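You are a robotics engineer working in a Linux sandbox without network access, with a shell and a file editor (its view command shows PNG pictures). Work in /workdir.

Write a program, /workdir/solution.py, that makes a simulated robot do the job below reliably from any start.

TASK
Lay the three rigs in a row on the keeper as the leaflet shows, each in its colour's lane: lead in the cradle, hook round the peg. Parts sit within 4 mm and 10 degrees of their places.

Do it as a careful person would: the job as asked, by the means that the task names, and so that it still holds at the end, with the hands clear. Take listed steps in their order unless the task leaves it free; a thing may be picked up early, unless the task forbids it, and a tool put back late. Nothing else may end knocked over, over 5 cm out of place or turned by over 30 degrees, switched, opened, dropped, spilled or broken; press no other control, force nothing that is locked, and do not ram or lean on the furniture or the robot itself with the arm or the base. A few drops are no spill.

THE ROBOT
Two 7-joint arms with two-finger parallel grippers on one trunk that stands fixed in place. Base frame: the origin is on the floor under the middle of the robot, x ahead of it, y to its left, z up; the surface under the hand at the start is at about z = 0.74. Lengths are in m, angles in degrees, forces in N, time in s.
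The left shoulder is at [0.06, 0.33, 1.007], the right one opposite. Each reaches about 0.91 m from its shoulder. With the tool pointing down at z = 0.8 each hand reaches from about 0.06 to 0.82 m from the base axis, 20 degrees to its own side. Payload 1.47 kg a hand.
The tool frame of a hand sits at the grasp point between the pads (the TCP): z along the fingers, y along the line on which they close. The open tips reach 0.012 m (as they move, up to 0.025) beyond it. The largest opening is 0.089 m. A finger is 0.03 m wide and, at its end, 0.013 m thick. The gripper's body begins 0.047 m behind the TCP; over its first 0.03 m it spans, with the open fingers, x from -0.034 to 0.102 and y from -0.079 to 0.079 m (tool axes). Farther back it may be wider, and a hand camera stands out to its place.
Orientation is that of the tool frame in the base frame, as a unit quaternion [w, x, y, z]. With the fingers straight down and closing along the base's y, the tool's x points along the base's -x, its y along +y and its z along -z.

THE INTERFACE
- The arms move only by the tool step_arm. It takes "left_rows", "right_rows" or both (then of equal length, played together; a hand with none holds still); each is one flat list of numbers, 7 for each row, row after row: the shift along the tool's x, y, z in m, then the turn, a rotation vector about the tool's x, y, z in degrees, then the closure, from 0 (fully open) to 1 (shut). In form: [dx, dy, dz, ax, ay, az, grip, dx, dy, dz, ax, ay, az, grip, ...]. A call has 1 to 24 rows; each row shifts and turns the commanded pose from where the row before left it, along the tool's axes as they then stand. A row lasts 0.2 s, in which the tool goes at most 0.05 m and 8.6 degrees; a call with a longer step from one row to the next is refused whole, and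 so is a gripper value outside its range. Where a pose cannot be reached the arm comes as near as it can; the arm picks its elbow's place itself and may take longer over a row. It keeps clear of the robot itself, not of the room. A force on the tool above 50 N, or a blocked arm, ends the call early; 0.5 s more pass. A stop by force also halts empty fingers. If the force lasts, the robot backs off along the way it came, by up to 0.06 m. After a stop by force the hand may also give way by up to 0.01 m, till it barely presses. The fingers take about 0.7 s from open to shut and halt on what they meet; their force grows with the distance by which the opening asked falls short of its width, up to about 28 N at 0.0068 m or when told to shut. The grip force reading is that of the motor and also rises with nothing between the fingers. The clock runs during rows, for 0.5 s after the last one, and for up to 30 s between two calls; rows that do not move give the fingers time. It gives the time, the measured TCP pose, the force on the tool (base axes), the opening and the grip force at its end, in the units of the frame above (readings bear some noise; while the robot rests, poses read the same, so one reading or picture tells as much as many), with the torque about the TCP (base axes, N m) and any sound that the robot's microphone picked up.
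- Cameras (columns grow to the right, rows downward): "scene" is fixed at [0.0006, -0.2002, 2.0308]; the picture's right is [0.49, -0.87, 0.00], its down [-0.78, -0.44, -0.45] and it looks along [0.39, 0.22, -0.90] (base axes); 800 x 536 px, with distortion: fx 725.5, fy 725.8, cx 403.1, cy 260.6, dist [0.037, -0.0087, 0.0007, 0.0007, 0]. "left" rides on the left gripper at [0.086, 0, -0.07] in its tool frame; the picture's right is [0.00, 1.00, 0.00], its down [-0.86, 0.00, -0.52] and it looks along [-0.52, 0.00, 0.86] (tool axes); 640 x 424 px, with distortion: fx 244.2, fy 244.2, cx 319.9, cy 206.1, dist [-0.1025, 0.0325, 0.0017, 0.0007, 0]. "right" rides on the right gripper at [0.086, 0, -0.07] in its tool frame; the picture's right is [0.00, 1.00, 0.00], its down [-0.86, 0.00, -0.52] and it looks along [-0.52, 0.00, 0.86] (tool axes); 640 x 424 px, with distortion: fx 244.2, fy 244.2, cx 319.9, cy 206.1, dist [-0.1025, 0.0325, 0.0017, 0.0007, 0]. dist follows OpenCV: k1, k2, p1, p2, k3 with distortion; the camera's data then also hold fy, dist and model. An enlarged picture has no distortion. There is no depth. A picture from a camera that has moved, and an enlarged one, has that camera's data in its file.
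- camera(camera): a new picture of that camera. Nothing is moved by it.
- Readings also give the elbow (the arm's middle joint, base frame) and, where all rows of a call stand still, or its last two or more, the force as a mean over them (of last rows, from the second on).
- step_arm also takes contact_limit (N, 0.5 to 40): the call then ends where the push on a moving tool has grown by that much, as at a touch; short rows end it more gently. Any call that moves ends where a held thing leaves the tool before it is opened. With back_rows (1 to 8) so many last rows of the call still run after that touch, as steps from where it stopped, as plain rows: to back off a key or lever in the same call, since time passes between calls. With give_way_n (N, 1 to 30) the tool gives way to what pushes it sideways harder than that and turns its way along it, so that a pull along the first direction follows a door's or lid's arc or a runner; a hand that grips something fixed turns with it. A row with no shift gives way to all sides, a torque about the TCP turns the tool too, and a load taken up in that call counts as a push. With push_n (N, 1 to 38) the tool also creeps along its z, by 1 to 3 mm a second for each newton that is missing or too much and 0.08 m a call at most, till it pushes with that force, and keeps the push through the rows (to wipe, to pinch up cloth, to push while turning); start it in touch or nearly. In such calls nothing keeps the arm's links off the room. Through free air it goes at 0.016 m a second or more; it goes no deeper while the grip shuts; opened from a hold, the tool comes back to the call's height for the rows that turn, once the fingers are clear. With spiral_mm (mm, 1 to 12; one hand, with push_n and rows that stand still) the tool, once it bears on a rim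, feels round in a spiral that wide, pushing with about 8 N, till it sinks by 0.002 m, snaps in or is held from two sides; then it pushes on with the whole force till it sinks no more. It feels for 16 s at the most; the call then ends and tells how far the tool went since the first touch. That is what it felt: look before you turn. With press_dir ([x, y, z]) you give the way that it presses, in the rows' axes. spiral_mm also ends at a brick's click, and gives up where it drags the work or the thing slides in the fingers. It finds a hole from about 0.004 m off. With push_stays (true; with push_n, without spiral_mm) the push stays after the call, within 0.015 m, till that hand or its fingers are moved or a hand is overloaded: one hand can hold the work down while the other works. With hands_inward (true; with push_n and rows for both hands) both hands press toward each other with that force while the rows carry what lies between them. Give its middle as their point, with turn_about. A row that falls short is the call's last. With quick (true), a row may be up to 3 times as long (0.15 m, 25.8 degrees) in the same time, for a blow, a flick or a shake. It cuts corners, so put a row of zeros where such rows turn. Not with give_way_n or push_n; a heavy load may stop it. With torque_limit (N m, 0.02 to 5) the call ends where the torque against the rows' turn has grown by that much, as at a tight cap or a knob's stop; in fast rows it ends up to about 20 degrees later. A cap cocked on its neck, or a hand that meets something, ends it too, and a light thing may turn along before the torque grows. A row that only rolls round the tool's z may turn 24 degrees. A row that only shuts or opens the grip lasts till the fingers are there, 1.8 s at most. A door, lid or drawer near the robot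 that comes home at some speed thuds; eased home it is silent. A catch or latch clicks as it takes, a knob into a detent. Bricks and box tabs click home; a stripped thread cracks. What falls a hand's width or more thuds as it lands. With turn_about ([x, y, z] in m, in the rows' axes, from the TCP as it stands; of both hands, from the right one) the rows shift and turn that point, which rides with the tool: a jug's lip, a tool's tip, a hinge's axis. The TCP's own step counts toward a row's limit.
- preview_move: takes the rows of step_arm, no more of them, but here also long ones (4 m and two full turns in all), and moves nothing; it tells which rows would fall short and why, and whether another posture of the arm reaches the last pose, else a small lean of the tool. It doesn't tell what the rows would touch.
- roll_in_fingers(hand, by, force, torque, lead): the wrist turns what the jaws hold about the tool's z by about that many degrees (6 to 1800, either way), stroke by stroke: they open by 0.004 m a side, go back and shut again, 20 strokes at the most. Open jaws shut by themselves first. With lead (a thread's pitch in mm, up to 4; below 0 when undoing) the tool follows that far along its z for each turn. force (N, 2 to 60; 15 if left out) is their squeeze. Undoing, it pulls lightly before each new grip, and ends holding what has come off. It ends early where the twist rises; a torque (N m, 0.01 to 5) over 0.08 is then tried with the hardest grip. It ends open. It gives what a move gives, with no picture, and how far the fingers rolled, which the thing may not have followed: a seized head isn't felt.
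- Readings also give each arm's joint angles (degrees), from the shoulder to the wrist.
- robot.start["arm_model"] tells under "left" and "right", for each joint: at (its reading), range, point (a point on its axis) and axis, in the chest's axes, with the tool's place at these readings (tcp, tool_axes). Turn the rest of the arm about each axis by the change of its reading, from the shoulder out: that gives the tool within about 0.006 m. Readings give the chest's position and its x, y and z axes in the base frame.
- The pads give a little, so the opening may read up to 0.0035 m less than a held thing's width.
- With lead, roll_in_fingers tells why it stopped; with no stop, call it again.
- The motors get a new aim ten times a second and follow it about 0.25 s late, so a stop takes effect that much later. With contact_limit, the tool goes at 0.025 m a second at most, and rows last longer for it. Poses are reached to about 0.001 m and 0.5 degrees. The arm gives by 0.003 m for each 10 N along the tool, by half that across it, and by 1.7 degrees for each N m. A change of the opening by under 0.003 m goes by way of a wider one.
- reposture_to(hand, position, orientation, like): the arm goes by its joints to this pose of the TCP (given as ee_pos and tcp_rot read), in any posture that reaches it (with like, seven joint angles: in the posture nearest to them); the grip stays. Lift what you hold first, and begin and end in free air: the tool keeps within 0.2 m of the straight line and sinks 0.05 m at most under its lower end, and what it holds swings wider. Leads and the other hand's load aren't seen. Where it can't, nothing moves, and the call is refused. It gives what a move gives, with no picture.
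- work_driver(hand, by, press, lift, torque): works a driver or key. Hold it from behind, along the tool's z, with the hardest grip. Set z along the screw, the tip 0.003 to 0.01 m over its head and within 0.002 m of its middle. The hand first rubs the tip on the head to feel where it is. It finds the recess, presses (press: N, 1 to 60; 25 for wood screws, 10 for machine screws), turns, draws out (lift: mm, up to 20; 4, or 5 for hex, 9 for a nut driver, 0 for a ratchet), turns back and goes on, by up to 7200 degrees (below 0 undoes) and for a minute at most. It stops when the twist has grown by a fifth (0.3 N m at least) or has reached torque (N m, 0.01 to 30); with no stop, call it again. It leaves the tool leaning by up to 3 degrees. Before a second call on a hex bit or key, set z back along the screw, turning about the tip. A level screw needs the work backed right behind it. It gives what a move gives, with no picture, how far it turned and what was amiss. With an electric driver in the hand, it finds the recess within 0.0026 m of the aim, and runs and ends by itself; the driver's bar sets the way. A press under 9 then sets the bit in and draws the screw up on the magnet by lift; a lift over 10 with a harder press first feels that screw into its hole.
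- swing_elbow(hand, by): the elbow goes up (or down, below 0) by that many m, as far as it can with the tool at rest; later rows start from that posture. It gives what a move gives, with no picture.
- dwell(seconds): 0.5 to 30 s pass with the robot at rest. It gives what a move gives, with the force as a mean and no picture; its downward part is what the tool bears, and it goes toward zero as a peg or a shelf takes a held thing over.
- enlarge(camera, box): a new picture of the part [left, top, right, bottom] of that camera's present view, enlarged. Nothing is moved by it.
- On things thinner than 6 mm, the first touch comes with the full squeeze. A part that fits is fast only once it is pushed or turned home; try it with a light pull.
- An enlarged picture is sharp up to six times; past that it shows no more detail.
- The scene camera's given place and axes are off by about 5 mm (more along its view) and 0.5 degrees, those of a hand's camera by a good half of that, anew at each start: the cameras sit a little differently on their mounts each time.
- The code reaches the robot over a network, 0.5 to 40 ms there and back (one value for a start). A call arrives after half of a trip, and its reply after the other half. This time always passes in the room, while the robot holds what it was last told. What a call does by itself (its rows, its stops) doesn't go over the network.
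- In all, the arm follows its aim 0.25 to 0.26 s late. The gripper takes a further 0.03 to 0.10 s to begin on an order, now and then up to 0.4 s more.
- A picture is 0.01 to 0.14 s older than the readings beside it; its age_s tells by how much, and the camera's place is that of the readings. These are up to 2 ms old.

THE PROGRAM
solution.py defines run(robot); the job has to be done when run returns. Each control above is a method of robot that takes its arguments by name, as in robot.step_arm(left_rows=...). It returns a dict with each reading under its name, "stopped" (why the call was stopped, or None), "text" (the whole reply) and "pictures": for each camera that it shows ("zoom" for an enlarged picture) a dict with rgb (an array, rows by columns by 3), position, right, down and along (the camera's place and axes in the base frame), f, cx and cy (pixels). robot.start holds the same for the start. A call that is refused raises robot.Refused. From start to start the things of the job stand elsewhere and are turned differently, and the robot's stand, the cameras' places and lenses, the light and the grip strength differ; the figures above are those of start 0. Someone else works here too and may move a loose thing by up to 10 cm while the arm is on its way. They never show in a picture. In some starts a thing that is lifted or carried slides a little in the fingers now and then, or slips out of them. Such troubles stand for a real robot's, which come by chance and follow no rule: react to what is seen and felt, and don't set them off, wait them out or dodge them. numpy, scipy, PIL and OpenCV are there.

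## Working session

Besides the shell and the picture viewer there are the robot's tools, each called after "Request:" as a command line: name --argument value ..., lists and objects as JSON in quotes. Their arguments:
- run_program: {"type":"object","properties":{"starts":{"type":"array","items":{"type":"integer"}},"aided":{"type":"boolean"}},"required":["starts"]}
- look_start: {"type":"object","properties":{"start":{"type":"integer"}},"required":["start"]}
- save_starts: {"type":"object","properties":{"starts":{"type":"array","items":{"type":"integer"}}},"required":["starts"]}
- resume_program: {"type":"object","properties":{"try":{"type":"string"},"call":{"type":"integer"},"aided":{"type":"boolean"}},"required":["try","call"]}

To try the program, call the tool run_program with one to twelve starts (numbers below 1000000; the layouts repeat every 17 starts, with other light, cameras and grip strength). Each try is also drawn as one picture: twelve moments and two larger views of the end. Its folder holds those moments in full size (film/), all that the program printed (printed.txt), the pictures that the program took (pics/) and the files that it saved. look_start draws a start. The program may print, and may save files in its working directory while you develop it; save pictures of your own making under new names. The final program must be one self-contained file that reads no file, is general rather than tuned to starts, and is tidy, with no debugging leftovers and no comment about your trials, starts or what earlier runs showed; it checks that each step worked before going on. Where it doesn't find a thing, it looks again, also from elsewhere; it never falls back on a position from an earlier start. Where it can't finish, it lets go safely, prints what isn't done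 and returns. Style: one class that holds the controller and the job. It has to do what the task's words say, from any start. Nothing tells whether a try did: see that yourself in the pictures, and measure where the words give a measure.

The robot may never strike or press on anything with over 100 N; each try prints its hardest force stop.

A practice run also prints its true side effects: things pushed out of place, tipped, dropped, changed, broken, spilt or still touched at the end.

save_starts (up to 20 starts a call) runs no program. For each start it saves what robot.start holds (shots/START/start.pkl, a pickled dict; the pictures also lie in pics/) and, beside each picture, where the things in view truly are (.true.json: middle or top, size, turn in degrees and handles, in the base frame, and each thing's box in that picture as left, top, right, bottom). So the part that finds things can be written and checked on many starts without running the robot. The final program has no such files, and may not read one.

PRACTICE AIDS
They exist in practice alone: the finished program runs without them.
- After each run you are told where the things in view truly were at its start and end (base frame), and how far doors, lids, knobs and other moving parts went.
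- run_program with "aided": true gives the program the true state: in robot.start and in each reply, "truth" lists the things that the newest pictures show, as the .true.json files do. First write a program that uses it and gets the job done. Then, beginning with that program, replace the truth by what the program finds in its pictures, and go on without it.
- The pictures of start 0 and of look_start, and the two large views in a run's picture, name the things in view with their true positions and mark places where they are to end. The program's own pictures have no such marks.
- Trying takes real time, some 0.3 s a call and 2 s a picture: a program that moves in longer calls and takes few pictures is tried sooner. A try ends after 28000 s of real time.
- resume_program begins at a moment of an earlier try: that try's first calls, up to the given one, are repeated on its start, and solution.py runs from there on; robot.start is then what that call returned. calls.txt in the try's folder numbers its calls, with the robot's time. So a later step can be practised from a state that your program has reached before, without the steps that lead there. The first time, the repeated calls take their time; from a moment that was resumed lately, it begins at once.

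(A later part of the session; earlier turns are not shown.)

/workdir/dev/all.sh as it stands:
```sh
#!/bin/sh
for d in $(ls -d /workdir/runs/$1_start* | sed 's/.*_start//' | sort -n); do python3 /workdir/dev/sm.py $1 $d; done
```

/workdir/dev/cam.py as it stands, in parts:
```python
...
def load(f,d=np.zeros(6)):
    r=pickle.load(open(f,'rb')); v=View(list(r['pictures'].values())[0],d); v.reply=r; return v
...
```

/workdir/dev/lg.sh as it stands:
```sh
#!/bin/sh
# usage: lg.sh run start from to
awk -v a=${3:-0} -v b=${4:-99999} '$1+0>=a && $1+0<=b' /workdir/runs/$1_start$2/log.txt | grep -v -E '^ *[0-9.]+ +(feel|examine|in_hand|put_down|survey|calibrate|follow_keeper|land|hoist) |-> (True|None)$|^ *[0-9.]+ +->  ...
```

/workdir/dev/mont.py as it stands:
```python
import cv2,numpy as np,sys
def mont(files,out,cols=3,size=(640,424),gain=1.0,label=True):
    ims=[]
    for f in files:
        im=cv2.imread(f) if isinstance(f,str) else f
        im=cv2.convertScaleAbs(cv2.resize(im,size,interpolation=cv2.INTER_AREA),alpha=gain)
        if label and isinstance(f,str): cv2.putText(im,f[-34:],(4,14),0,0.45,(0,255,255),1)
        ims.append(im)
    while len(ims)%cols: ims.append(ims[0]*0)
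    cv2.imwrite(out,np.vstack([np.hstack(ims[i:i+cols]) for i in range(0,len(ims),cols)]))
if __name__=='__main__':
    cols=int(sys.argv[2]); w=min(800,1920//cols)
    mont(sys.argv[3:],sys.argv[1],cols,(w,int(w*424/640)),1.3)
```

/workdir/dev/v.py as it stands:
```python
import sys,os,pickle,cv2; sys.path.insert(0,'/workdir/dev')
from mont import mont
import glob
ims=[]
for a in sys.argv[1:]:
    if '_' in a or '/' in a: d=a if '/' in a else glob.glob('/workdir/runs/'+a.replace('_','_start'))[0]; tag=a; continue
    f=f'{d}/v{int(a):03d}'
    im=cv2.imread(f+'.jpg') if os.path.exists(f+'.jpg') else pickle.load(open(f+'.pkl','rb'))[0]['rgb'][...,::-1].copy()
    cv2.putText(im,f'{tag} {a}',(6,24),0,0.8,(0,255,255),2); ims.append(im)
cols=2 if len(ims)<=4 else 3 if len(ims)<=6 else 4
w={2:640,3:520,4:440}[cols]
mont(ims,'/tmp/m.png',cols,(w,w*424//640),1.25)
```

Request:
run_program --starts '[3,11,12,13]' --aided true

```text
start 3: the program ran to its end; ended at 1301 s after 1004 calls; force stops 1, the hardest at 50 N; side effects: none; picture: runs/021_start3/film.png
truly, at the start (base frame, m): red beaded hook middle [0.622, 0.249, 0.753], turned -145.0 degrees; red lead weight middle [0.668, 0.096, 0.748], turned -60.0 degrees; yellow beaded hook middle [0.328, 0.077, 0.745], turned -132.0 degrees; yellow lead weight middle [0.467, 0.038, 0.757], turned 24.0 degrees; blue beaded hook middle [0.392, 0.073, 0.754], turned -169.0 degrees; blue lead weight middle [0.407, 0.037, 0.758], turned 93.0 degrees; rig keeper middle [0.46, -0.28, 0.753], turned -90.0 degrees; blue rig braid middle [0.421, 0.071, 0.751]; yellow rig braid middle [0.374, 0.064, 0.748]; rig parts board middle [0.506, 0.083, 0.747], turned -95.0 degrees; rig leaflet middle [0.834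, -0.081, 0.873], turned -96.0 degrees; red rig braid middle [0.627, 0.176, 0.75]
truly, at the end (base frame, m): red beaded hook middle [0.407, -0.164, 0.759], turned -92.0 degrees; red lead weight middle [0.398, -0.397, 0.76], turned -89.0 degrees; yellow beaded hook middle [0.462, -0.165, 0.759], turned -91.0 degrees; yellow lead weight middle [0.453, -0.397, 0.76], turned -89.0 degrees; blue beaded hook middle [0.625, -0.318, 0.753], turned -35.0 degrees; blue lead weight middle [0.637, -0.304, 0.748], turned 92.0 degrees; rig parts board middle [0.507, 0.083, 0.747], turned -95.0 degrees
EXCEPTION
t 1301.4 pics 220 {'red': ['hook', 'lead'], 'yellow': ['hook', 'lead'], 'blue': []}

start 11: the program ran to its end; ended at 1305 s after 931 calls; force stops 0; side effects: none; picture: runs/021_start11/film.png
truly, at the start (base frame, m): red beaded hook middle [0.567, 0.1, 0.753], turned -155.0 degrees; red lead weight middle [0.479, -0.115, 0.757], turned -43.0 degrees; yellow beaded hook middle [0.25, 0.07, 0.75], turned 86.0 degrees; yellow lead weight middle [0.287, -0.073, 0.757], turned 174.0 degrees; blue beaded hook middle [0.289, 0.038, 0.754], turned 140.0 degrees; blue lead weight middle [0.352, 0.016, 0.757], turned 92.0 degrees; red rig braid middle [0.497, -0.004, 0.751]; rig parts board middle [0.401, 0.018, 0.747], turned -88.0 degrees; rig keeper middle [0.36, -0.33, 0.753], turned -90.0 degrees; yellow rig braid middle [0.298, 0.017, 0.75]; blue rig braid middle [0.327, 0.046, 0.75]; rig leaflet middle [0.716, -0.256, 0.873], turned -93.0 degrees
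truly, at the end (base frame, m): red beaded hook middle [0.308, -0.207, 0.759], turned -86.0 degrees; red lead weight middle [0.314, -0.438, 0.76], turned -86.0 degrees; yellow beaded hook middle [0.363, -0.203, 0.759], turned -87.0 degrees; yellow lead weight middle [0.369, -0.435, 0.76], turned -87.0 degrees; blue beaded hook middle [0.417, -0.199, 0.759], turned -87.0 degrees; blue lead weight middle [0.424, -0.431, 0.76], turned -89.0 degrees; rig keeper middle [0.368, -0.318, 0.753], turned -86.0 degrees; blue rig braid middle [0.419, -0.317, 0.754]; yellow rig braid middle [0.366, -0.33, 0.753]; red rig braid middle [0.299, -0.322, 0.754]; rig parts board middle [0.402, 0.018, 0.747], turned -88.0 degrees; rig leaflet middle [0.716, -0.256, 0.873], turned -93.0 degrees
EXCEPTION
t 1305.1 pics 150 {'red': ['hook', 'lead'], 'yellow': ['lead'], 'blue': ['hook', 'lead']}

start 12: the program ran to its end; ended at 1044 s after 805 calls; force stops 0; side effects: none; picture: runs/021_start12/film.png
truly, at the start (base frame, m): red beaded hook middle [0.562, -0.046, 0.75], turned -146.0 degrees; red lead weight middle [0.418, -0.006, 0.757], turned -41.0 degrees; yellow beaded hook middle [0.377, 0.189, 0.754], turned 96.0 degrees; yellow lead weight middle [0.422, 0.039, 0.757], turned -164.0 degrees; blue beaded hook middle [0.36, 0.166, 0.754], turned -72.0 degrees; blue lead weight middle [0.355, 0.038, 0.757], turned 14.0 degrees; yellow rig braid middle [0.401, 0.132, 0.75]; rig parts board middle [0.425, 0.117, 0.747], turned -93.0 degrees; blue rig braid middle [0.342, 0.082, 0.754]; red rig braid middle [0.486, 0.005, 0.75]; rig keeper middle [0.41, -0.28, 0.753], turned -90.0 degrees
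truly, at the end (base frame, m): red beaded hook middle [0.361, -0.149, 0.759], turned -83.0 degrees; red lead weight middle [0.38, -0.381, 0.76], turned -83.0 degrees; yellow beaded hook middle [0.415, -0.143, 0.759], turned -82.0 degrees; yellow lead weight middle [0.434, -0.375, 0.76], turned -83.0 degrees; blue beaded hook middle [0.469, -0.135, 0.759], turned -81.0 degrees; blue lead weight middle [0.489, -0.367, 0.76], turned -86.0 degrees
t 1043.6 pics 142 {'red': ['hook', 'lead'], 'yellow': ['hook', 'lead'], 'blue': ['hook', 'lead']}

start 13: the program ran to its end; ended at 1314 s after 1000 calls; force stops 0; side effects: none; picture: runs/021_start13/film.png
truly, at the start (base frame, m): red beaded hook middle [0.61, 0.208, 0.756], turned -67.0 degrees; red lead weight middle [0.6, 0.086, 0.758], turned -127.0 degrees; yellow beaded hook middle [0.495, 0.135, 0.756], turned 17.0 degrees; yellow lead weight middle [0.415, -0.034, 0.757], turned 159.0 degrees; blue beaded hook middle [0.461, 0.17, 0.754], turned -57.0 degrees; blue lead weight middle [0.499, 0.068, 0.757], turned 8.0 degrees; rig keeper middle [0.51, -0.28, 0.753], turned -90.0 degrees; blue rig braid middle [0.506, 0.091, 0.751]; rig parts board middle [0.509, 0.092, 0.747], turned -88.0 degrees; yellow rig braid middle [0.48, 0.049, 0.751]; red rig braid middle [0.609, 0.104, 0.75]
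truly, at the end (base frame, m): red beaded hook middle [0.445, -0.166, 0.759], turned -88.0 degrees; red lead weight middle [0.445, -0.4, 0.76], turned -86.0 degrees; yellow beaded hook middle [0.499, -0.164, 0.759], turned -89.0 degrees; yellow lead weight middle [0.5, -0.398, 0.76], turned -88.0 degrees; blue beaded hook middle [0.547, -0.161, 0.768], turned -87.0 degrees; blue lead weight middle [0.555, -0.395, 0.76], turned -86.0 degrees; yellow rig braid middle [0.502, -0.278, 0.753]; rig keeper middle [0.502, -0.28, 0.753], turned -88.0 degrees; blue rig braid middle [0.551, -0.289, 0.754]; red rig braid middle [0.424, -0.291, 0.754]; rig parts board middle [0.509, 0.092, 0.747], turned -88.0 degrees; rig leaflet middle [0.908, -0.103, 0.873], turned -90.0 degrees
EXCEPTION
t 1314.2 pics 145 {'red': ['hook', 'lead'], 'yellow': ['hook', 'lead'], 'blue': ['lead']}
```

```bash
cd /workdir; dev/all.sh 021 | cut -c1-1800
```

```text
3: cal-right |25 survey:r |38 fetch:rh cal-left rub MISS(v13) |75 fetch:rh rub MISS(v15) |98 fetch:rl SIDE(v17) shift SLIP |122 survey:r |134 fetch:rl SIDE(v21) shift SLIP |160 survey:r |170 fetch:rh aside LEFT |255 fetch:rh |318 lead:r ring60/t60 shift |350 fetch:rh |403 lead:r ring0/t0 ok[91 t0] |443 hook:r shift |475 hook:r roll_over |492 hook:r ok[88 t0] ok[91 t0] |543 survey:y ON:56yes |555 fetch:bh aside |607 survey:y |613 fetch:yh |674 lead:y rub MISS(v65) |704 lead:y shift SLIP |727 survey:y |735 lead:y STOP:the arm was blocked; t rub MISS(v67) |764 lead:y ring0/t0 ok[91 t0] |802 hook:y ok[89 t0] ok[89 t0] ok[91 t0] |861 survey:b ONLY(lead) |894 survey:b ONLY(lead) |910 fetch:bl EXAM-NONE(v108) |924 survey:b ONLY(lead) |957 fetch:bl EXAM-NONE(v122) |971 survey:b ONLY(lead) |1003 fetch:bl EXAM-NONE(v136) |1017 survey:b ONLY(lead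) |1048 fetch:bl EXAM-NONE(v150) |1064 survey:b ONLY(lead) |1096 fetch:bl EXAM-NONE(v164) |1110 survey:b ONLY(lead) |1142 fetch:bl EXAM-NONE(v178) |1156 survey:b ONLY(lead) |1189 fetch:bl EXAM-NONE(v192) |1203 survey:b ONLY(lead) |1235 fetch:bl EXAM-NONE(v206) |1250 survey:b ONLY(lead) |1282 fetch:bl EXAM-NONE(v220) |1296 survey:b if self.state['clock'] > CAP: raise TimeoutError TimeoutError END 1301
11: cal-right |25 survey:r |38 fetch:rh SIDE(v11) shift |70 fetch:rh SIDE(v13) shift |99 fetch:rl |150 fetch:rh |203 lead:r ring-60/t51 shift |234 fetch:rh SIDE(v25) shift |267 fetch:rh SIDE(v27) shift |294 fetch:rl |344 fetch:rh EXAM-NONE(v32) |352 survey:r |359 fetch:rh |414 lead:r ring0/t180 ok[90 t180] |452 hook:r rub MISS(v46) |480 hook:r shift |508 hook:r roll_over |524 hook:r ok[92 t0] ok[90 t180] |572 survey:y ON:60yes |583 fetch:bh aside |634 survey:y |644 fetch:yh |706 lead:y ring60/t120 shift |738 fetch:yh |789 lead:y ring0/t180 ok[88 t180] |825 hook:y ok[89 t0] ok[88 t180] |874 survey:b |885 fetch:bh |947 lead:b ring0/t178 ok[90 t180] |982 hook:b shift SLIP |1017 survey:b |1027 hook:b shift |1061 hook:b roll_over |1077 hook:b roll_over |1098 hook:b BAD(v119)[90 t21] BAD(v119)[90 t21] |1144 hook:b SIDE(v122) shift |1172 hook:b ok[93 t0] ok[91 t180] ok[94 t180] ok[94 t0] BAD(v135)[94 t180] ok[93 t0] ok[91 t180] ok[93 t0] |1263 nudge:yl ok[93 t180] ok[94 t180] ok[94 t0] ok[93 t180] if self.state['clock'] > CAP: raise TimeoutError TimeoutError END 1305
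12: cal-right |25 survey:r |37 fetch:rh |94 lead:r ring0/t0 ok[90 t0] |135 hook:r ok[89 t0] ok[90 t0] |179 survey:y |189 fetch:yh SIDE(v31) shift |221 fetch:yh |277 lead:y ring60/t120 shift |309 fetch:yh |362 lead:y ring0/t180 ok[90 t180] |405 hook:y ok[88 t0] ok[90 t180] |450 survey:b |461 fetch:bh |515 lead:b SIDE(v63) shift |544 lead:b ring-60/t119 shift |573 fetch:bh SIDE(v69) shift |608 fetch:bh |659 lead:b ring0/t180 ok[90 t180] |694 hook:b shift |730 hook:b EXAM-NONE(v85) |748 survey:b |755 hook:b shift |782 hook:b roll_over |798 hook:b roll_over |818 hook:b BAD(v101)[91 t0] BAD(v101)[91 t0] |868 hook:b ok[99 t0] ok[94 t180] ok[97 t0] BAD(v116)[97 t0] BAD(v116)[97 t0] ok[97 t180] ok[97 t180] ok[98 t0] ok[94 t180] ok[99 t0] |974 nudge:rh ok[97 t0] ok[97 t0] ok[97 t0] ok[97 t180] ok[98 t0] ok[94 t180] ok[99 t0] END 1040
13: cal-right |28 survey:r |40 fetch:rh cal-left aside LEFT |102 fetch:rh |163 lead:r ring0/t0 ok[91 t0] |202 hook:r ok[90 t0] ok[91 t0] |254 survey:y |266 fetch:yh |323 lead:y ring-60/t120 shift |353 fetch:yh |406 lead:y ring0/t180 ok[90 t180] |442 hook:y ok[89 t0] ok[90 t180] |485 survey:b |497 fetch:bh |553 lead:b ring-60/t120 shift |584 fetch:bh |644 lead:b ring0/t178 ok[91 t180] |679 hook:b ok[90 t0] ok[91 t180] ok[91 t0] ok[90 t0] ok[90 t180] ok[89 t0] ok[91 t180] BAD(v96)[90 t0] |783 hook:b rub MISS(v99) |810 hook:b MISS(v101) |826 hook:b rub MISS(v103) |848 hook:b rub MISS(v105) |872 hook:b MISS(v109) |899 hook:b rub MISS(v111) |930 hook:b rub MISS(v113) |953 hook:b rub MISS(v115) |974 fetch:bh rub MISS(v117) |998 fetch:bh rub MISS(v119) |1020 fetch:bh rub MISS(v121) |1045 fetch:bh rub MISS(v123) |1069 fetch:bh rub MISS(v125) |1092 fetch:bh rub MISS(v127) |1115 fetch:bh rub MISS(v129) |1139 fetch:bh MISS(v131) |1154 fetch:bh rub MISS(v133) |1180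 fetch:bh rub MISS(v135) |1204 fetch:bh rub MISS(v137) |1226 fetch:bh rub MISS(v139) |1250 fetch:bh rub MISS(v141) |1273 fetch:bh rub MISS(v143) |1296 fetch:bh MISS(v145) |1313 fetch:bh if self.state['clock'] > CAP: raise TimeoutError TimeoutError END 1314
```

```bash
cd /workdir; W=175 dev/lg.sh 021 13 768 786; echo; W=175 dev/lg.sh 021 12 694 870 | grep -v "fit \[.*minf"
```

```text
772 fit [93, 94] blue lead [.5579 -.3992 .7600 91.7 2.1 2.2] m0.15 w1.00 TRUE [ .558 -.398 0.76 ] 91 t180
772 check blue hook
780 fit [95, 96] blue hook [.5570 -.1747 .7599 89.5 2.6 -7.1] m0.37 w0.64 TRUE [ .5578 -.1762 .759 ] 90 t0
780 fit [95, 96] blue hook [.5569 -.1750 .7593 91.4 -1.1 171.6] m0.37 w0.67 TRUE [ .5578 -.1762 .759 ] 90 t0
780 fit [95, 96] blue hook [.5579 -.1722 .7620 312.8 45.4 10.8] m1.60 w0.37 TRUE [ .5578 -.1762 .759 ] 90 t0
780 follow_keeper
783 keeper 97 [.5029 -.2771 .7517 0.3 0.0 0.0] [-1.7 1.5 0.5] [-0.28 -0.12 0.01] 0.41 [0.51, -0.28, .753]
783 -> .
783 -> False
783 seat_hook blue

694 fit [78, 79] blue lead [.4577 -.3990 .7604 269.8 -1.4 -2.5] m0.15 w1.00 TRUE [ .459 -.397 0.76 ] 90 t180
694 seat_hook blue
695 fol None [.4303 -.3693 .8853 89.8 0.2 -0.0] off [2.6 0.2 1.3] F [0.3, -0.3, -0.1] w .0887 J3 -11.8 cr .065
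702 fit [80, 81] blue hook [.5892 -.2028 .7459 357.2 -0.4 14.0] m0.15 w0.95 TRUE [ .5901 -.2027 .745 ] -2 t14
702 pick right blue hook [.5892 -.2028 .7459 357.2 -0.4 14.0] .002
711 -> [-.0005 .0000 .0026 180.0 0.1 6.8] None
711 shift right blue hook [-.0005 .0000 .0026 180.0 0.1 6.8] [.5424 -.2110 .7466 54.8 0.0 0.0]
726 fol touch [.5422 -.2113 .7434 -125.2 0.1 -6.9] off [ 0.3 -0. 11.5] F [-0.5, 0.0, 1.5] w .014 J3 5.0 cr .024
730 -> False
730 seat_hook blue
748 -> False
755 -> {'lead': '[.4577 -.3990 .7604 89.8 1.4 2.5]', 'hook': '[.6336 -.1852 .7480 92.9 -0.9 131.2]'}
755 seat_hook blue
762 fit [88, 89] blue hook [.6344 -.1841 .7467 90.1 0.6 165.5] m0.11 w1.00 TRUE [ .6349 -.1832 .745 ] 90 t166
762 pick right blue hook [.6344 -.1841 .7467 90.1 0.6 165.5] .002
768 -> [-.0007 .0000 .0022 0.0 0.1 158.4] None
768 shift right blue hook [-.0007 .0000 .0022 0.0 0.1 158.4] [.5424 -.2110 .7466 54.8 0.0 0.0]
777 fol touch [.5433 -.2101 .7445 54.5 -0.1 7.8] off [ 0.7 0.3 12.2] F [-0.2, 0.6, 1.4] w .0138 J3 -9.3 cr .000
781 -> False
781 seat_hook blue
786 fit [90, 91] blue hook [.5428 -.2091 .7473 47.5 3.8 168.9] m0.14 w1.00 TRUE [ .5436 -.2081 .745 ] 48 t171
786 roll_over right [.5428 -.2091 .7473 47.5 3.8 168.9]
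786 rub right hook [.5414 -.2106 .7475 47.5 3.8 168.9] [ .0243 -.0223 -0. ] -42.46060838814541
793 fol None [.5382 -.2056 .7534 -42.3 -0.0 0.3] off [ 2.8 -0.6 2.9] F [0.4, 0.4, 0.4] w 0.0 J3 -10.7 cr .000
798 -> False
798 seat_hook blue
806 fit [92, 93] blue hook [.5580 -.2199 .7476 49.4 -0.5 284.0] m0.14 w0.85 TRUE [ .5593 -.2198 .756 ] 50 t75
806 roll_over right [.5580 -.2199 .7476 49.4 -0.5 284.0]
806 rub right hook [.5567 -.2214 .7476 49.4 -0.5 284.0] [ .0185 -.0159 -0. ] -4.5938014615951
813 fol touch [.5524 -.2183 .7529 -40.6 -0.4 -0.1] off [ 0.3 -0.9 2.3] F [0.2, -0.5, 0.7] w 0.0 J3 -5.1 cr .003
817 fol None [.5707 -.2337 .7954 -40.6 -0.4 -0.1] off [ 1.1 -1.3 -2.5] F [0.7, 0.2, 0.3] w 0.0 J3 -5.8 cr .013
817 -> False
817 seat_hook blue
826 fit [94, 95] blue hook [.5674 -.2237 .7467 38.3 0.5 373.2] m0.14 w0.95 TRUE [ .5689 -.2237 .745 ] 39 t14
826 pick right blue hook [.5674 -.2237 .7467 38.3 0.5 373.2] .002
832 -> [-.0002 .0000 .0016 0.0 0.2 6.1] None
845 set_in blue hook [-.0002 .0000 .0016 0.0 0.2 6.1]
847 fit [96] blue hook [.4592 -.1735 .7680 93.1 -12.6 -9.1] m0.00 w0.98 TRUE [ .4579 -.1742 .781 ] 90 t6
850 fol touch [.4579 -.1780 .7699 87.8 12.3 7.3] off [ 0.7 -0.6 9.3] F [-0.9, -0.9, 0.0] w .0137 J3 17.2 cr .009
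853 check blue hook
859 fit [97, 98] blue hook [.4619 -.1766 .7694 96.5 20.1 4.7] m0.89 w0.50 TRUE [ 0.46 -.1774 .759 ] 91 t0
859 fit [97, 98] blue hook [.4621 -.1764 .7701 96.8 20.8 5.2] m0.83 w0.51 TRUE [ 0.46 -.1774 .759 ] 91 t0
859 fit [98] blue hook [.4554 -.1683 .7940 89.9 33.8 14.7] m1.06 w0.36 TRUE [ 0.46 -.1774 .759 ] 91 t0
859 follow_keeper
861 keeper 99 [.4187 -.2553 .7516 7.1 0.0 0.0] [ 1.2 0.8 -7.1] [-0.17 0.32 -0.1 ] 0.34 [.427, -.257, .753]
861 -> .
861 check blue hook
866 follow_keeper
868 keeper 102 [.4185 -.2552 .7516 7.0 0.0 0.0] [ 1.2 0.8 -7.1] [-0.17 0.32 -0.1 ] 0.36 [.427, -.257, .753]
868 -> .
868 -> False
868 -> False
868 -> False
868 -> False
868 seat_hook blue
```

```bash
cd /workdir; python3 dev/v.py 021_13 95 96 021_12 81 83 91 93 97 101
```

```text
(no output)
```

View /tmp/m.png

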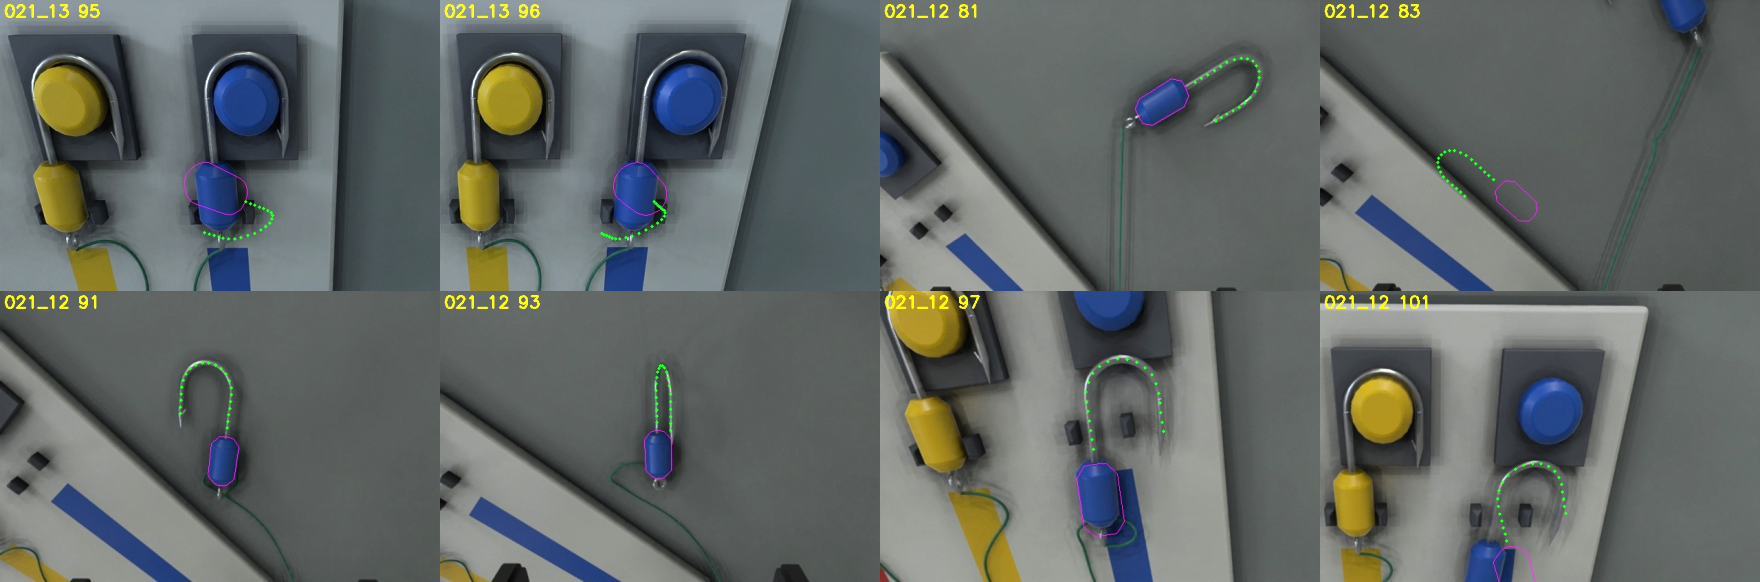

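```bash
cd /workdir; cat dev/tt.py; cat > dev/te.py <<'E'
# movement of each staged hook between being put down and being picked for seating
import sys,re,glob,pickle,numpy as np
for d in sorted(glob.glob(f'/workdir/runs/{sys.argv[1]}_start*')):
    L=open(d+'/log.txt').read()
    for m in re.finditer(r'seat_hook (\w+)\n(?:.*\n){0,5}?.*fit \[(\d+), (\d+)\]',L):
        c,n=m[1],int(m[2]); out=[];last=None
        for k in range(max(1,n-9),n+2):
            t={x['name']:x for x in pickle.load(open(f'{d}/v{k:03d}.pkl','rb'))[3]}.get(c+' beaded hook')
            if t is None: continue
            s=f"{t['centre'][0]*1000:.0f},{t['centre'][1]*1000:.0f} {(t['yaw']+360)%360-180:.0f} t{t['tilt']}"
            if s!=last and t['centre'][2]<0.77: out.append(f'v{k}:'+s)
            last=s
        print(d[-11:].replace('start',''),c[0],' | '.join(out))
E
python3 dev/te.py '02[01]' | cut -c1-230
```

```text
import sys,pickle,glob
run,col=sys.argv[1],sys.argv[2]
for n in range(int(sys.argv[3]),int(sys.argv[4])+1):
    p,m,k,t,h=pickle.load(open(glob.glob('/workdir/runs/'+run.replace('_','_start'))[0]+f'/v{n:03d}.pkl','rb'))
    print(n,' | '.join(f"{x['name'].split()[0][0]}{x['name'].split()[-1]} {x['centre']} {x.get('yaw','')} t{x.get('tilt','')}" for x in t if x['name'].split()[0] in col.split(',') and 'braid' not in x['name']))
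020_13 r v15:543,-43 -44 t14 | v17:540,-237 73 t14 | v22:540,-235 62 t14
020_13 r v17:540,-237 73 t14 | v22:540,-235 62 t14 | v26:541,-237 76 t14
020_13 y v50:543,-236 74 t14 | v52:543,-239 81 t13
020_13 b v96:661,-201 40 t14
020_15 r v18:489,-239 80 t14 | v22:489,-237 71 t14 | v25:490,-237 70 t14
020_15 y v62:494,-241 83 t14 | v64:497,-230 46 t14 | v65:501,-227 37 t14 | v66:521,-220 -2 t14 | v67:524,-220 -11 t14 | v68:529,-221 -25 t14 | v69:530,-222 -33 t14
020_15 y v64:497,-230 46 t14 | v65:501,-227 37 t14 | v66:521,-220 -2 t14 | v67:524,-220 -11 t14 | v68:529,-221 -25 t14 | v69:530,-222 -33 t14 | v73:492,-240 63 t14
020_15 b v84:498,125 129 t166 | v86:591,-194 59 t166
020_15 b v86:591,-194 59 t166 | v95:630,-214 34 t14
/020_2 r v38:429,-325 -48 t14 | v40:389,-339 69 t14 | v45:390,-339 68 t14
/020_2 y v65:393,-333 67 t14 | v67:392,-337 79 t14 | v72:392,-337 78 t14
/020_2 b v92:507,-303 34 t14 | v94:504,-306 55 t9 | v98:510,-301 92 t9 | v99:511,-288 150 t9
021_11 r v36:553,-346 -69 t166 | v38:367,-276 142 t166 | v39:364,-273 154 t166 | v40:349,-271 -176 t166 | v41:346,-271 -172 t166 | v42:343,-272 -162 t166 | v43:342,-272 -157 t166
021_11 r v38:367,-276 142 t166 | v39:364,-273 154 t166 | v40:349,-271 -176 t166 | v41:346,-271 -172 t166 | v42:343,-272 -162 t166 | v43:342,-272 -157 t166 | v47:345,-288 -151 t166
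021_11 r v40:349,-271 -176 t166 | v41:346,-271 -172 t166 | v42:343,-272 -162 t166 | v43:342,-272 -157 t166 | v47:345,-288 -151 t166 | v49:371,-288 90 t164
021_11 r v42:343,-272 -162 t166 | v43:342,-272 -157 t166 | v47:345,-288 -151 t166 | v49:371,-288 90 t164 | v51:418,-288 94 t14
021_11 y v73:392,-292 80 t14 | v75:393,-289 77 t14 | v80:397,-282 46 t14 | v81:400,-280 40 t14 | v82:402,-278 35 t14 | v83:405,-276 27 t14
021_11 b v93:420,-97 -124 t14 | v95:508,-255 50 t14 | v97:512,-252 21 t14 | v98:516,-251 7 t14 | v99:534,-257 -7 t14 | v100:550,-259 0 t14
021_11 b v97:512,-252 21 t14 | v98:516,-251 7 t14 | v99:534,-257 -7 t14 | v100:550,-259 0 t14 | v104:521,-413 -142 t166
021_11 b v99:534,-257 -7 t14 | v100:550,-259 0 t14 | v104:521,-413 -142 t166 | v108:492,-243 76 t166
021_11 b v101:550,-259 0 t14 | v104:521,-413 -142 t166 | v108:492,-243 76 t166 | v110:517,-249 76 t75
021_11 b v103:550,-259 0 t14 | v104:521,-413 -142 t166 | v108:492,-243 76 t166 | v110:517,-249 76 t75 | v112:534,-254 76 t14
021_11 b v112:534,-254 76 t14 | v115:419,-212 90 t21
021_11 b v115:419,-212 90 t21 | v123:511,-229 56 t13
021_12 r v11:562,-46 34 t38 | v13:440,-239 76 t14 | v15:440,-238 73 t14 | v18:440,-237 64 t14
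021_12 y v40:442,-242 72 t14 | v42:442,-240 79 t14 | v44:442,-238 71 t14 | v46:442,-238 68 t14 | v47:442,-238 67 t14
021_12 b v71:593,-206 -87 t9 | v73:564,-203 -12 t14 | v77:570,-205 -10 t14 | v78:602,-212 -2 t14
021_12 b v73:564,-203 -12 t14 | v77:570,-205 -10 t14 | v78:602,-212 -2 t14 | v82:626,-171 90 t166
021_12 b v79:602,-212 -2 t14 | v82:626,-171 90 t166
021_12 b v81:602,-212 -2 t14 | v82:626,-171 90 t166 | v90:545,-193 48 t171
021_12 b v83:626,-171 90 t166 | v90:545,-193 48 t171 | v92:569,-212 50 t75
021_12 b v85:626,-171 90 t166 | v90:545,-193 48 t171 | v92:569,-212 50 t75 | v94:584,-223 39 t14
021_12 b v94:584,-223 39 t14 | v97:469,-165 91 t0
021_13 r v15:541,-44 -45 t14 | v17:541,-238 79 t14 | v19:541,-237 71 t14 | v22:541,-236 69 t14
021_13 y v42:540,-236 70 t14 | v44:542,-239 82 t14 | v49:542,-238 77 t14
021_13 b v69:672,-207 -73 t14 | v71:661,-202 45 t13 | v73:666,-199 9 t14
021_13 b v89:567,-164 90 t0
021_13 b v91:567,-164 90 t0 | v100:557,-167 93 t87
021_13 b v93:567,-164 90 t0 | v100:557,-167 93 t87 | v102:557,-166 93 t85
021_13 b v95:567,-164 90 t0 | v100:557,-167 93 t87 | v102:557,-166 93 t85 | v104:556,-164 90 t91
021_13 b v97:567,-164 90 t0 | v100:557,-167 93 t87 | v102:557,-166 93 t85 | v104:556,-164 90 t91 | v106:557,-164 89 t82
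021_13 b v101:557,-167 93 t87 | v102:557,-166 93 t85 | v104:556,-164 90 t91 | v106:557,-164 89 t82 | v110:562,-164 89 t44
021_13 b v103:557,-166 93 t85 | v104:556,-164 90 t91 | v106:557,-164 89 t82 | v110:562,-164 89 t44 | v112:558,-167 91 t67
021_13 b v105:556,-164 90 t91 | v106:557,-164 89 t82 | v110:562,-164 89 t44 | v112:558,-167 91 t67 | v114:557,-166 89 t75
/021_3 r v34:474,-234 83 t166 | v36:472,-231 110 t166 | v41:463,-221 143 t166 | v42:456,-217 154 t166
/021_3 r v36:472,-231 110 t166 | v41:463,-221 143 t166 | v42:456,-217 154 t166 | v45:472,-235 80 t166
/021_3 r v38:472,-231 110 t166 | v41:463,-221 143 t166 | v42:456,-217 154 t166 | v45:472,-235 80 t166 | v47:515,-242 79 t14
/021_3 y v70:499,-228 54 t14 | v72:499,-227 53 t14 | v77:507,-221 19 t14 | v78:516,-219 0 t13 | v79:522,-220 -11 t14
```

```bash
cd /workdir; cat > dev/tk.py <<'E'
# when did keeper, board or leaflet move
import sys,glob,pickle,numpy as np
for d in sorted(glob.glob(f'/workdir/runs/{sys.argv[1]}_start*')):
    last={};out=[]
    for f in sorted(glob.glob(d+'/v*.pkl')):
        n=int(f[-7:-4])
        for t in pickle.load(open(f,'rb'))[3]:
            if t['name'].startswith('rig '):
                p=np.r_[np.array(t['centre'][:2])*1000,t['yaw']]; k=t['name']
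                if k in last and np.abs(p-last[k][1]).max()>1.5: out.append(f"{k.split()[-1]} v{last[k][0]}-v{n} {(p-last[k][1]).round()}")
                last[k]=(n,p)
    if out: print(d.split('/')[-1],out)
E
python3 dev/tk.py '0[12][0-9]' | tail -14; W=200 dev/lg.sh 021 3 700 765 | grep -v "fit \[.*minf"
```

```text
011_start16 ['board v10-v11 [1. 2. 0.]']
011_start4 ['board v11-v12 [6. 5. 2.]', 'board v13-v14 [2. 2. 0.]', 'board v15-v16 [4. 4. 2.]', 'board v17-v18 [4. 4. 1.]', 'board v21-v22 [2. 1. 0.]']
012_start16 ['keeper v39-v40 [ 1. -5.  1.]']
012_start4 ['board v10-v11 [3. 2. 1.]']
012_start7 ['keeper v25-v26 [-1.  8. -1.]', 'keeper v43-v44 [ 1. -6. -1.]']
013_start16 ['keeper v33-v34 [2. 1. 0.]']
013_start9 ['keeper v32-v33 [-2.  0. -1.]', 'keeper v34-v35 [2. 0. 1.]', 'keeper v38-v39 [-1. -3.  1.]']
017_start16 ['keeper v32-v33 [-2. -6.  0.]']
017_start4 ['board v12-v18 [-2. -1.  0.]']
017_start7 ['keeper v21-v22 [-3.  0. -1.]']
019_start2 ['board v12-v13 [-2.  0.  0.]']
020_start2 ['board v20-v21 [-4. -1. -1.]']
021_start11 ['keeper v103-v104 [ 9. 12.  4.]']
021_start12 ['keeper v81-v82 [17. 23.  7.]']
704 -> None None
704 -> False
704 seat_lead yellow
710 fit [66, 67] yellow lead [.5997 -.3847 .7467 144.0 1.4 -0.8] m0.16 w1.00 TRUE [ .597 -.383 .748] 144 t120
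710 pick right yellow lead [.5997 -.3847 .7467 144.0 1.4 -0.8] .003
716 -> [-.0007 .0000 .0033 0.0 0.4 -0.2] None
718 shift right yellow lead [-.0007 .0000 .0033 0.0 0.4 -0.2] [.6052 -.3397 .7477 99.4 0.0 0.0]
719 fol the held thing left th [.5989 -.3850 .7832 144.1 1.0 -0.6] off [-0.3 0.1 -4.5] F [0.1, -0.4, -0.4] w 0.0 J3 -11.6 cr .044
726 -> False
735 -> {'hook': '[.4842 -.2487 .7662 79.0 -0.1 14.1]', 'lead': '[.5900 -.3555 .7469 134.0 9.6 0.6]'}
735 seat_lead yellow
736 travel right touch [.5050 -.3600 1.0039 112.0 -11.2 -4.3] off [-70. 43.9 119.9] F [-0.9, -0.8, 1.0] w .0888 J3 5.1 cr .051
738 travel right the arm was blocked; t [.5174 -.3619 .9933 114.1 -10.4 -4.6] off [-90. 11.6 109.3] F [-0.2, -0.3, 0.5] w .0888 J3 5.3 cr .054
739 pick right yellow lead [.5905 -.3551 .7494 134.5 0.4 8.2] .003
743 fol None [.5929 -.3536 .7656 134.5 0.2 8.1] off [ 0.7 -0.3 -0.7] F [1.2, 0.0, -0.4] w .0267 J3 6.4 cr .063
745 fol None [.5900 -.3546 .7482 134.5 0.2 8.1] off [-0.2 0.8 1.7] F [0.4, -0.4, 0.9] w .0267 J3 6.2 cr .064
746 fol None [.5896 -.3536 .7443 134.5 0.1 8.2] off [-0.4 1. -1.4] F [-0.3, -0.5, -0.1] w .0267 J3 6.2 cr .064
747 fol None [.5901 -.3550 .7487 134.5 0.2 8.1] off [ 0.1 -0.4 0.5] F [-1.1, 0.3, -0.8] w .0267 J3 6.2 cr .064
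748 fol None [.5899 -.3550 .7485 134.5 0.2 8.1] off [-0.2 0. -0.8] F [0.5, -0.6, 0.4] w .0267 J3 6.2 cr .064
754 fol None [.5949 -.3498 .7931 134.5 -0.0 8.2] off [-2.2 -0.5 -6.9] F [0.3, -0.7, -0.6] w .0246 J3 7.3 cr .062
754 rub right lead [.5905 -.3551 .7494 134.5 0.4 8.2] [ .0292 -.0068 -0. ] 134.46367255233534
756 fol None [.5832 -.3551 .7748 134.7 0.1 -0.1] off [-0. -1.7 1.4] F [0.6, -0.3, 0.7] w .0002 J3 9.4 cr .074
758 fol touch [.5837 -.3537 .7557 134.1 0.1 -0.0] off [ 0.5 -0.3 2.3] F [0.5, -0.3, 0.7] w .0002 J3 9.0 cr .075
762 fol None [.6130 -.3596 .7552 134.2 0.0 0.0] off [ 0. 0.9 -0.5] F [-1.3, 0.5, 4.2] w .0002 J3 8.8 cr .078
763 fol None [.6130 -.3599 .7996 134.1 0.1 -0.0] off [ 0. -0.3 -0.6] F [0.1, -0.5, -0.5] w .0002 J3 9.7 cr .076
763 -> None None
763 -> False
763 seat_lead yellow
```

```bash
cd /workdir; W=170 dev/lg.sh 021 3 555 675 | grep -v "fit \[.*minf" | grep -E "layout|fit|fetch|pick|-> \["; W=170 dev/lg.sh 021 3 50 200 | grep -v "fit \[.*minf" | cut -c1-150 | head -40; python3 dev/v.py 021_3 13 17 56 58 59 62 63 65
```

```text
555 fetch blue hook
564 fit [57, 58] blue hook [.3799 .0819 .7558 7.9 0.2 14.2] m0.23 w1.00 TRUE [.3797 .0832 .754 ] 8 t13
564 pick right blue hook [.3799 .0819 .7558 7.9 0.2 14.2] .004
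570 -> [-.0004 .0000 .0031 0.0 0.4 7.1] None
570 layout free right hook way 135 [.551 .035 .749] [.4175 .1700 .7557 134.5 0.0 0.0]
613 fetch yellow hook
623 fit [61, 62] yellow hook [.4579 .0264 .7478 242.3 -8.9 -13.0] m0.45 w0.52 TRUE [.4564 .0226 .754 ] -126 t14
623 fit [61, 62] yellow hook [.4561 .0231 .7563 238.0 -8.0 17.1] m0.64 w0.95 TRUE [.4564 .0226 .754 ] -126 t14
623 pick right yellow hook [.4561 .0231 .7563 238.0 -8.0 17.1] .004
630 -> [-.0005 .0000 .0032 0.0 -4.0 9.8] None
630 layout keep yellow hook [.5357 .0361 .7598 -25.9 -12.2 -8.4] way 146 [ .638 -.393 0.74 ] [.4822 -.2505 .7587 79.5 0.0 0.0]
653 layout keep yellow hook [.5357 .0361 .7598 -25.9 -12.2 -8.4] way 146 [ 0.64 -.392 0.74 ] [.4841 -.2485 .7587 79.4 0.0 0.0]
50 keeper 11 [.4539 -.2803 .7517 -0.5 0.0 0.0] [-2.1 0.7 -0.4] [-0.18 0.08 0.76] 0.13 [0.46, -0.28, .753]
57 fit [12, 13] red hook [.6074 .2458 .7480 33.7 12.2 -55.5] m0.21 w0.94 TRUE [.6089 .2464 .753 ] 35 t54
57 pick left red hook [.6074 .2458 .7480 33.7 12.2 -55.5] .004
61 follow left touch [.6088 .2453 .7563 33.5 6.3 6.7] off [ 2.1 -0.7 12.3] F [0.3, 0.0, 1.0] w .023 J3 0.7 cr .000
66 rub left hook [.6074 .2458 .7480 33.7 12.2 -55.5] [-.0061 .0294 0. ] 33.69554731820813
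69 follow left touch [.6081 .2385 .7559 33.7 -0.2 -0.1] off [-0.8 0. 4.9] F [-0.4, 0.0, 0.8] w .0003 J3 0.9 cr .000
73 follow left None [.6031 .2672 .7531 33.7 -0.2 -0.3] off [ 1.2 -0.7 -2.8] F [-1.7, -1.7, 2.9] w .0003 J3 0.5 cr .000
74 -> None None
74 -> False
74 fetch red hook
79 fit [14, 15] red hook [.6161 .2695 .7391 51.7 -26.7 -59.2] m2.48 w0.35 TRUE [.6243 .2745 .745 ] 70 t167
79 fit [14, 15] red hook [.6193 .2734 .7480 52.0 -16.7 -181.4] m4.08 w0.50 TRUE [.6243 .2745 .745 ] 70 t167
79 fit [14, 15] red hook [.6186 .2748 .7529 52.7 -23.9 156.7] m3.96 w0.64 TRUE [.6243 .2745 .745 ] 70 t167
79 fit [15] red hook [.6234 .2745 .7463 68.2 -1.3 160.5] m0.15 w0.95 TRUE [.6243 .2745 .745 ] 70 t167
79 fit [15] red hook [.6231 .2742 .7447 68.7 0.8 -135.4] m0.09 w1.00 TRUE [.6243 .2745 .745 ] 70 t167
79 pick left red hook [.6234 .2745 .7463 68.2 -1.3 160.5] .004
84 follow left touch [.6247 .2741 .7533 68.3 -0.9 7.0] off [ 1.8 -0.6 11. ] F [1.0, -0.3, 0.5] w .0224 J3 -6.4 cr .000
88 rub left hook [.6234 .2745 .7463 68.2 -1.3 160.5] [-.0191 .0232 0. ] 68.21889305553137
96 follow left None [.6099 .2912 .7396 68.2 0.1 -0.1] off [ 0.8 -1.3 -7.8] F [1.5, -1.4, 3.7] w .0001 J3 -5.5 cr .000
97 -> None None
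97 -> False
97 fetch red lead
105 fit [16, 17] red lead [.6697 .0938 .7480 119.9 -0.6 1.2] m0.19 w1.00 TRUE [.668 .096 .748] 120 t60
105 pick left red lead [.6697 .0938 .7480 119.9 -0.6 1.2] .004
109 follow left touch [.6690 .0920 .7485 120.0 -0.4 1.3] off [-0.6 -1.8 4.5] F [-0.2, -0.3, 0.3] w .0269 J3 -2.0 cr .000
115 -> [.0024 .0000 -.0018 0.0 -0.5 0.0] [ .9375 .3479 -0. ]
115 shift left red lead [.0024 .0000 -.0018 0.0 -0.5 0.0] [.6922 .1021 .7480 119.9 0.0 0.0]
116 follow left the held thing left th [.6678 .0936 .7581 119.9 -0.5 1.4] off [ -1.6 2.8 -29.9] F [0.0, 0.2, 0.3] w 0.0 J3 -2.2 cr .000
122 -> False
133 -> {'hook': '[.6100 .2907 .7463 68.2 -1.3 160.5]', 'lead': '[.6681 .0917 .7487 118.6 8.6 -9.5]'}
133 fetch red lead
144 fit [20, 21] red lead [.6690 .0933 .7470 299.6 -0.4 -0.5] m0.14 w1.00 TRUE [.667 .096 .748] 120 t60
144 pick left red lead [.6690 .0933 .7470 119.6 0.4 0.5] .004
148 follow left touch [.6691 .0926 .7487 119.7 0.1 0.6] off [ 0.2 -0.6 5.7] F [1.3, 0.0, 0.0] w .027 J3 -2.3 cr .000
153 -> [.0009 .0000 -.0032 0.0 0.1 -0.0] [ .9672 -.254 -0. ]
153 shift left red lead [.0009 .0000 -.0032 0.0 0.1 -0.0] [.6922 .0872 .7470 119.6 0.0 0.0]
154 follow left the held thing left th [.6684 .0939 .7601 119.2 0.2 0.7] off [ -0.5 1.7 -26.9] F [0.1, 0.2, 0.8] w .0001 J3 -2.5 cr .000
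160 -> False
170 -> {'hook': '[.6100 .2907 .7463 68.2 -1.3 160.5]', 'lead': '[.6678 .0927 .7507 118.4 10.1 -8.8]'}
170 fetch red hook
```

View /tmp/m.png

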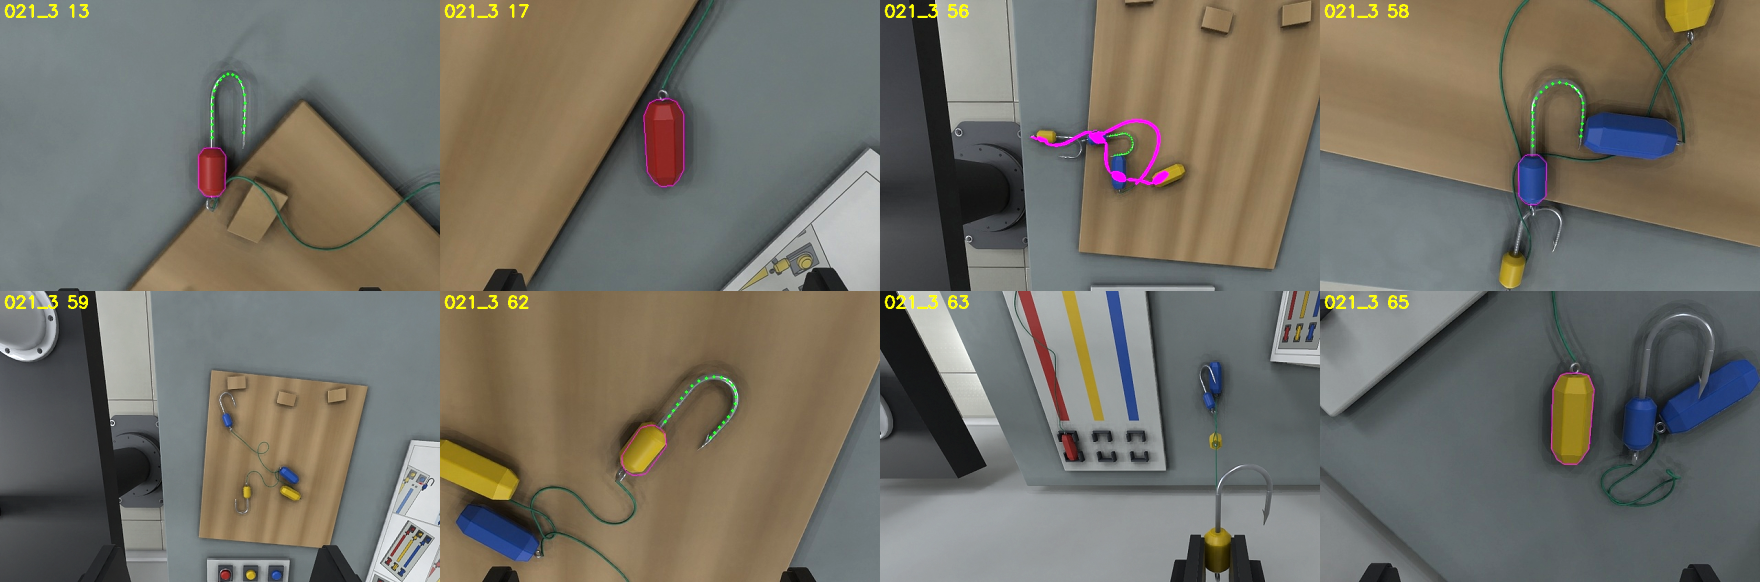

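```bash
cd /workdir/dev; cat z.py; python3 - <<'E'
import pickle,cv2,numpy as np
ims=[]
for run,n,box in (('021_start3',57,None),('021_start3',58,None),('021_start3',61,None),('021_start3',62,None)):
    im=pickle.load(open(f'/workdir/runs/{run}/v{n:03d}.pkl','rb'))[0]['rgb'][...,::-1]
    im=cv2.resize(im,None,fx=1.45,fy=1.45,interpolation=cv2.INTER_CUBIC); ims.append(np.clip(im*1.35,0,255).astype(np.uint8))
cv2.imwrite('/tmp/m.png',np.vstack([np.hstack(ims[:2]),np.hstack(ims[2:])]))
E
```

```text
# zoom: z.py run n cx cy half [n cx cy half ...]  (fractions of the picture width/height)
import sys,pickle,glob,cv2; from mont import mont
ims=[]; a=sys.argv[1:]
while a:
    if '_' in a[0]: d=glob.glob('/workdir/runs/'+a.pop(0).replace('_','_start'))[0]
    n,cx,cy,h=int(a[0]),*map(float,a[1:4]); a=a[4:]
    im=pickle.load(open(f'{d}/v{n:03d}.pkl','rb'))[0]['rgb'][...,::-1].copy(); H,W=im.shape[:2]
    k=250/(h*W); M=__import__('numpy').array([[k,0,250-k*cx*W],[0,k,250-k*cy*H]]); im=cv2.warpAffine(im,M,(500,500),flags=cv2.INTER_CUBIC)
    cv2.putText(im,str(n),(6,24),0,0.8,(0,255,255),2); ims.append(im)
mont(ims,'/tmp/m.png',min(3,len(ims)),(500,500),1.25)
```

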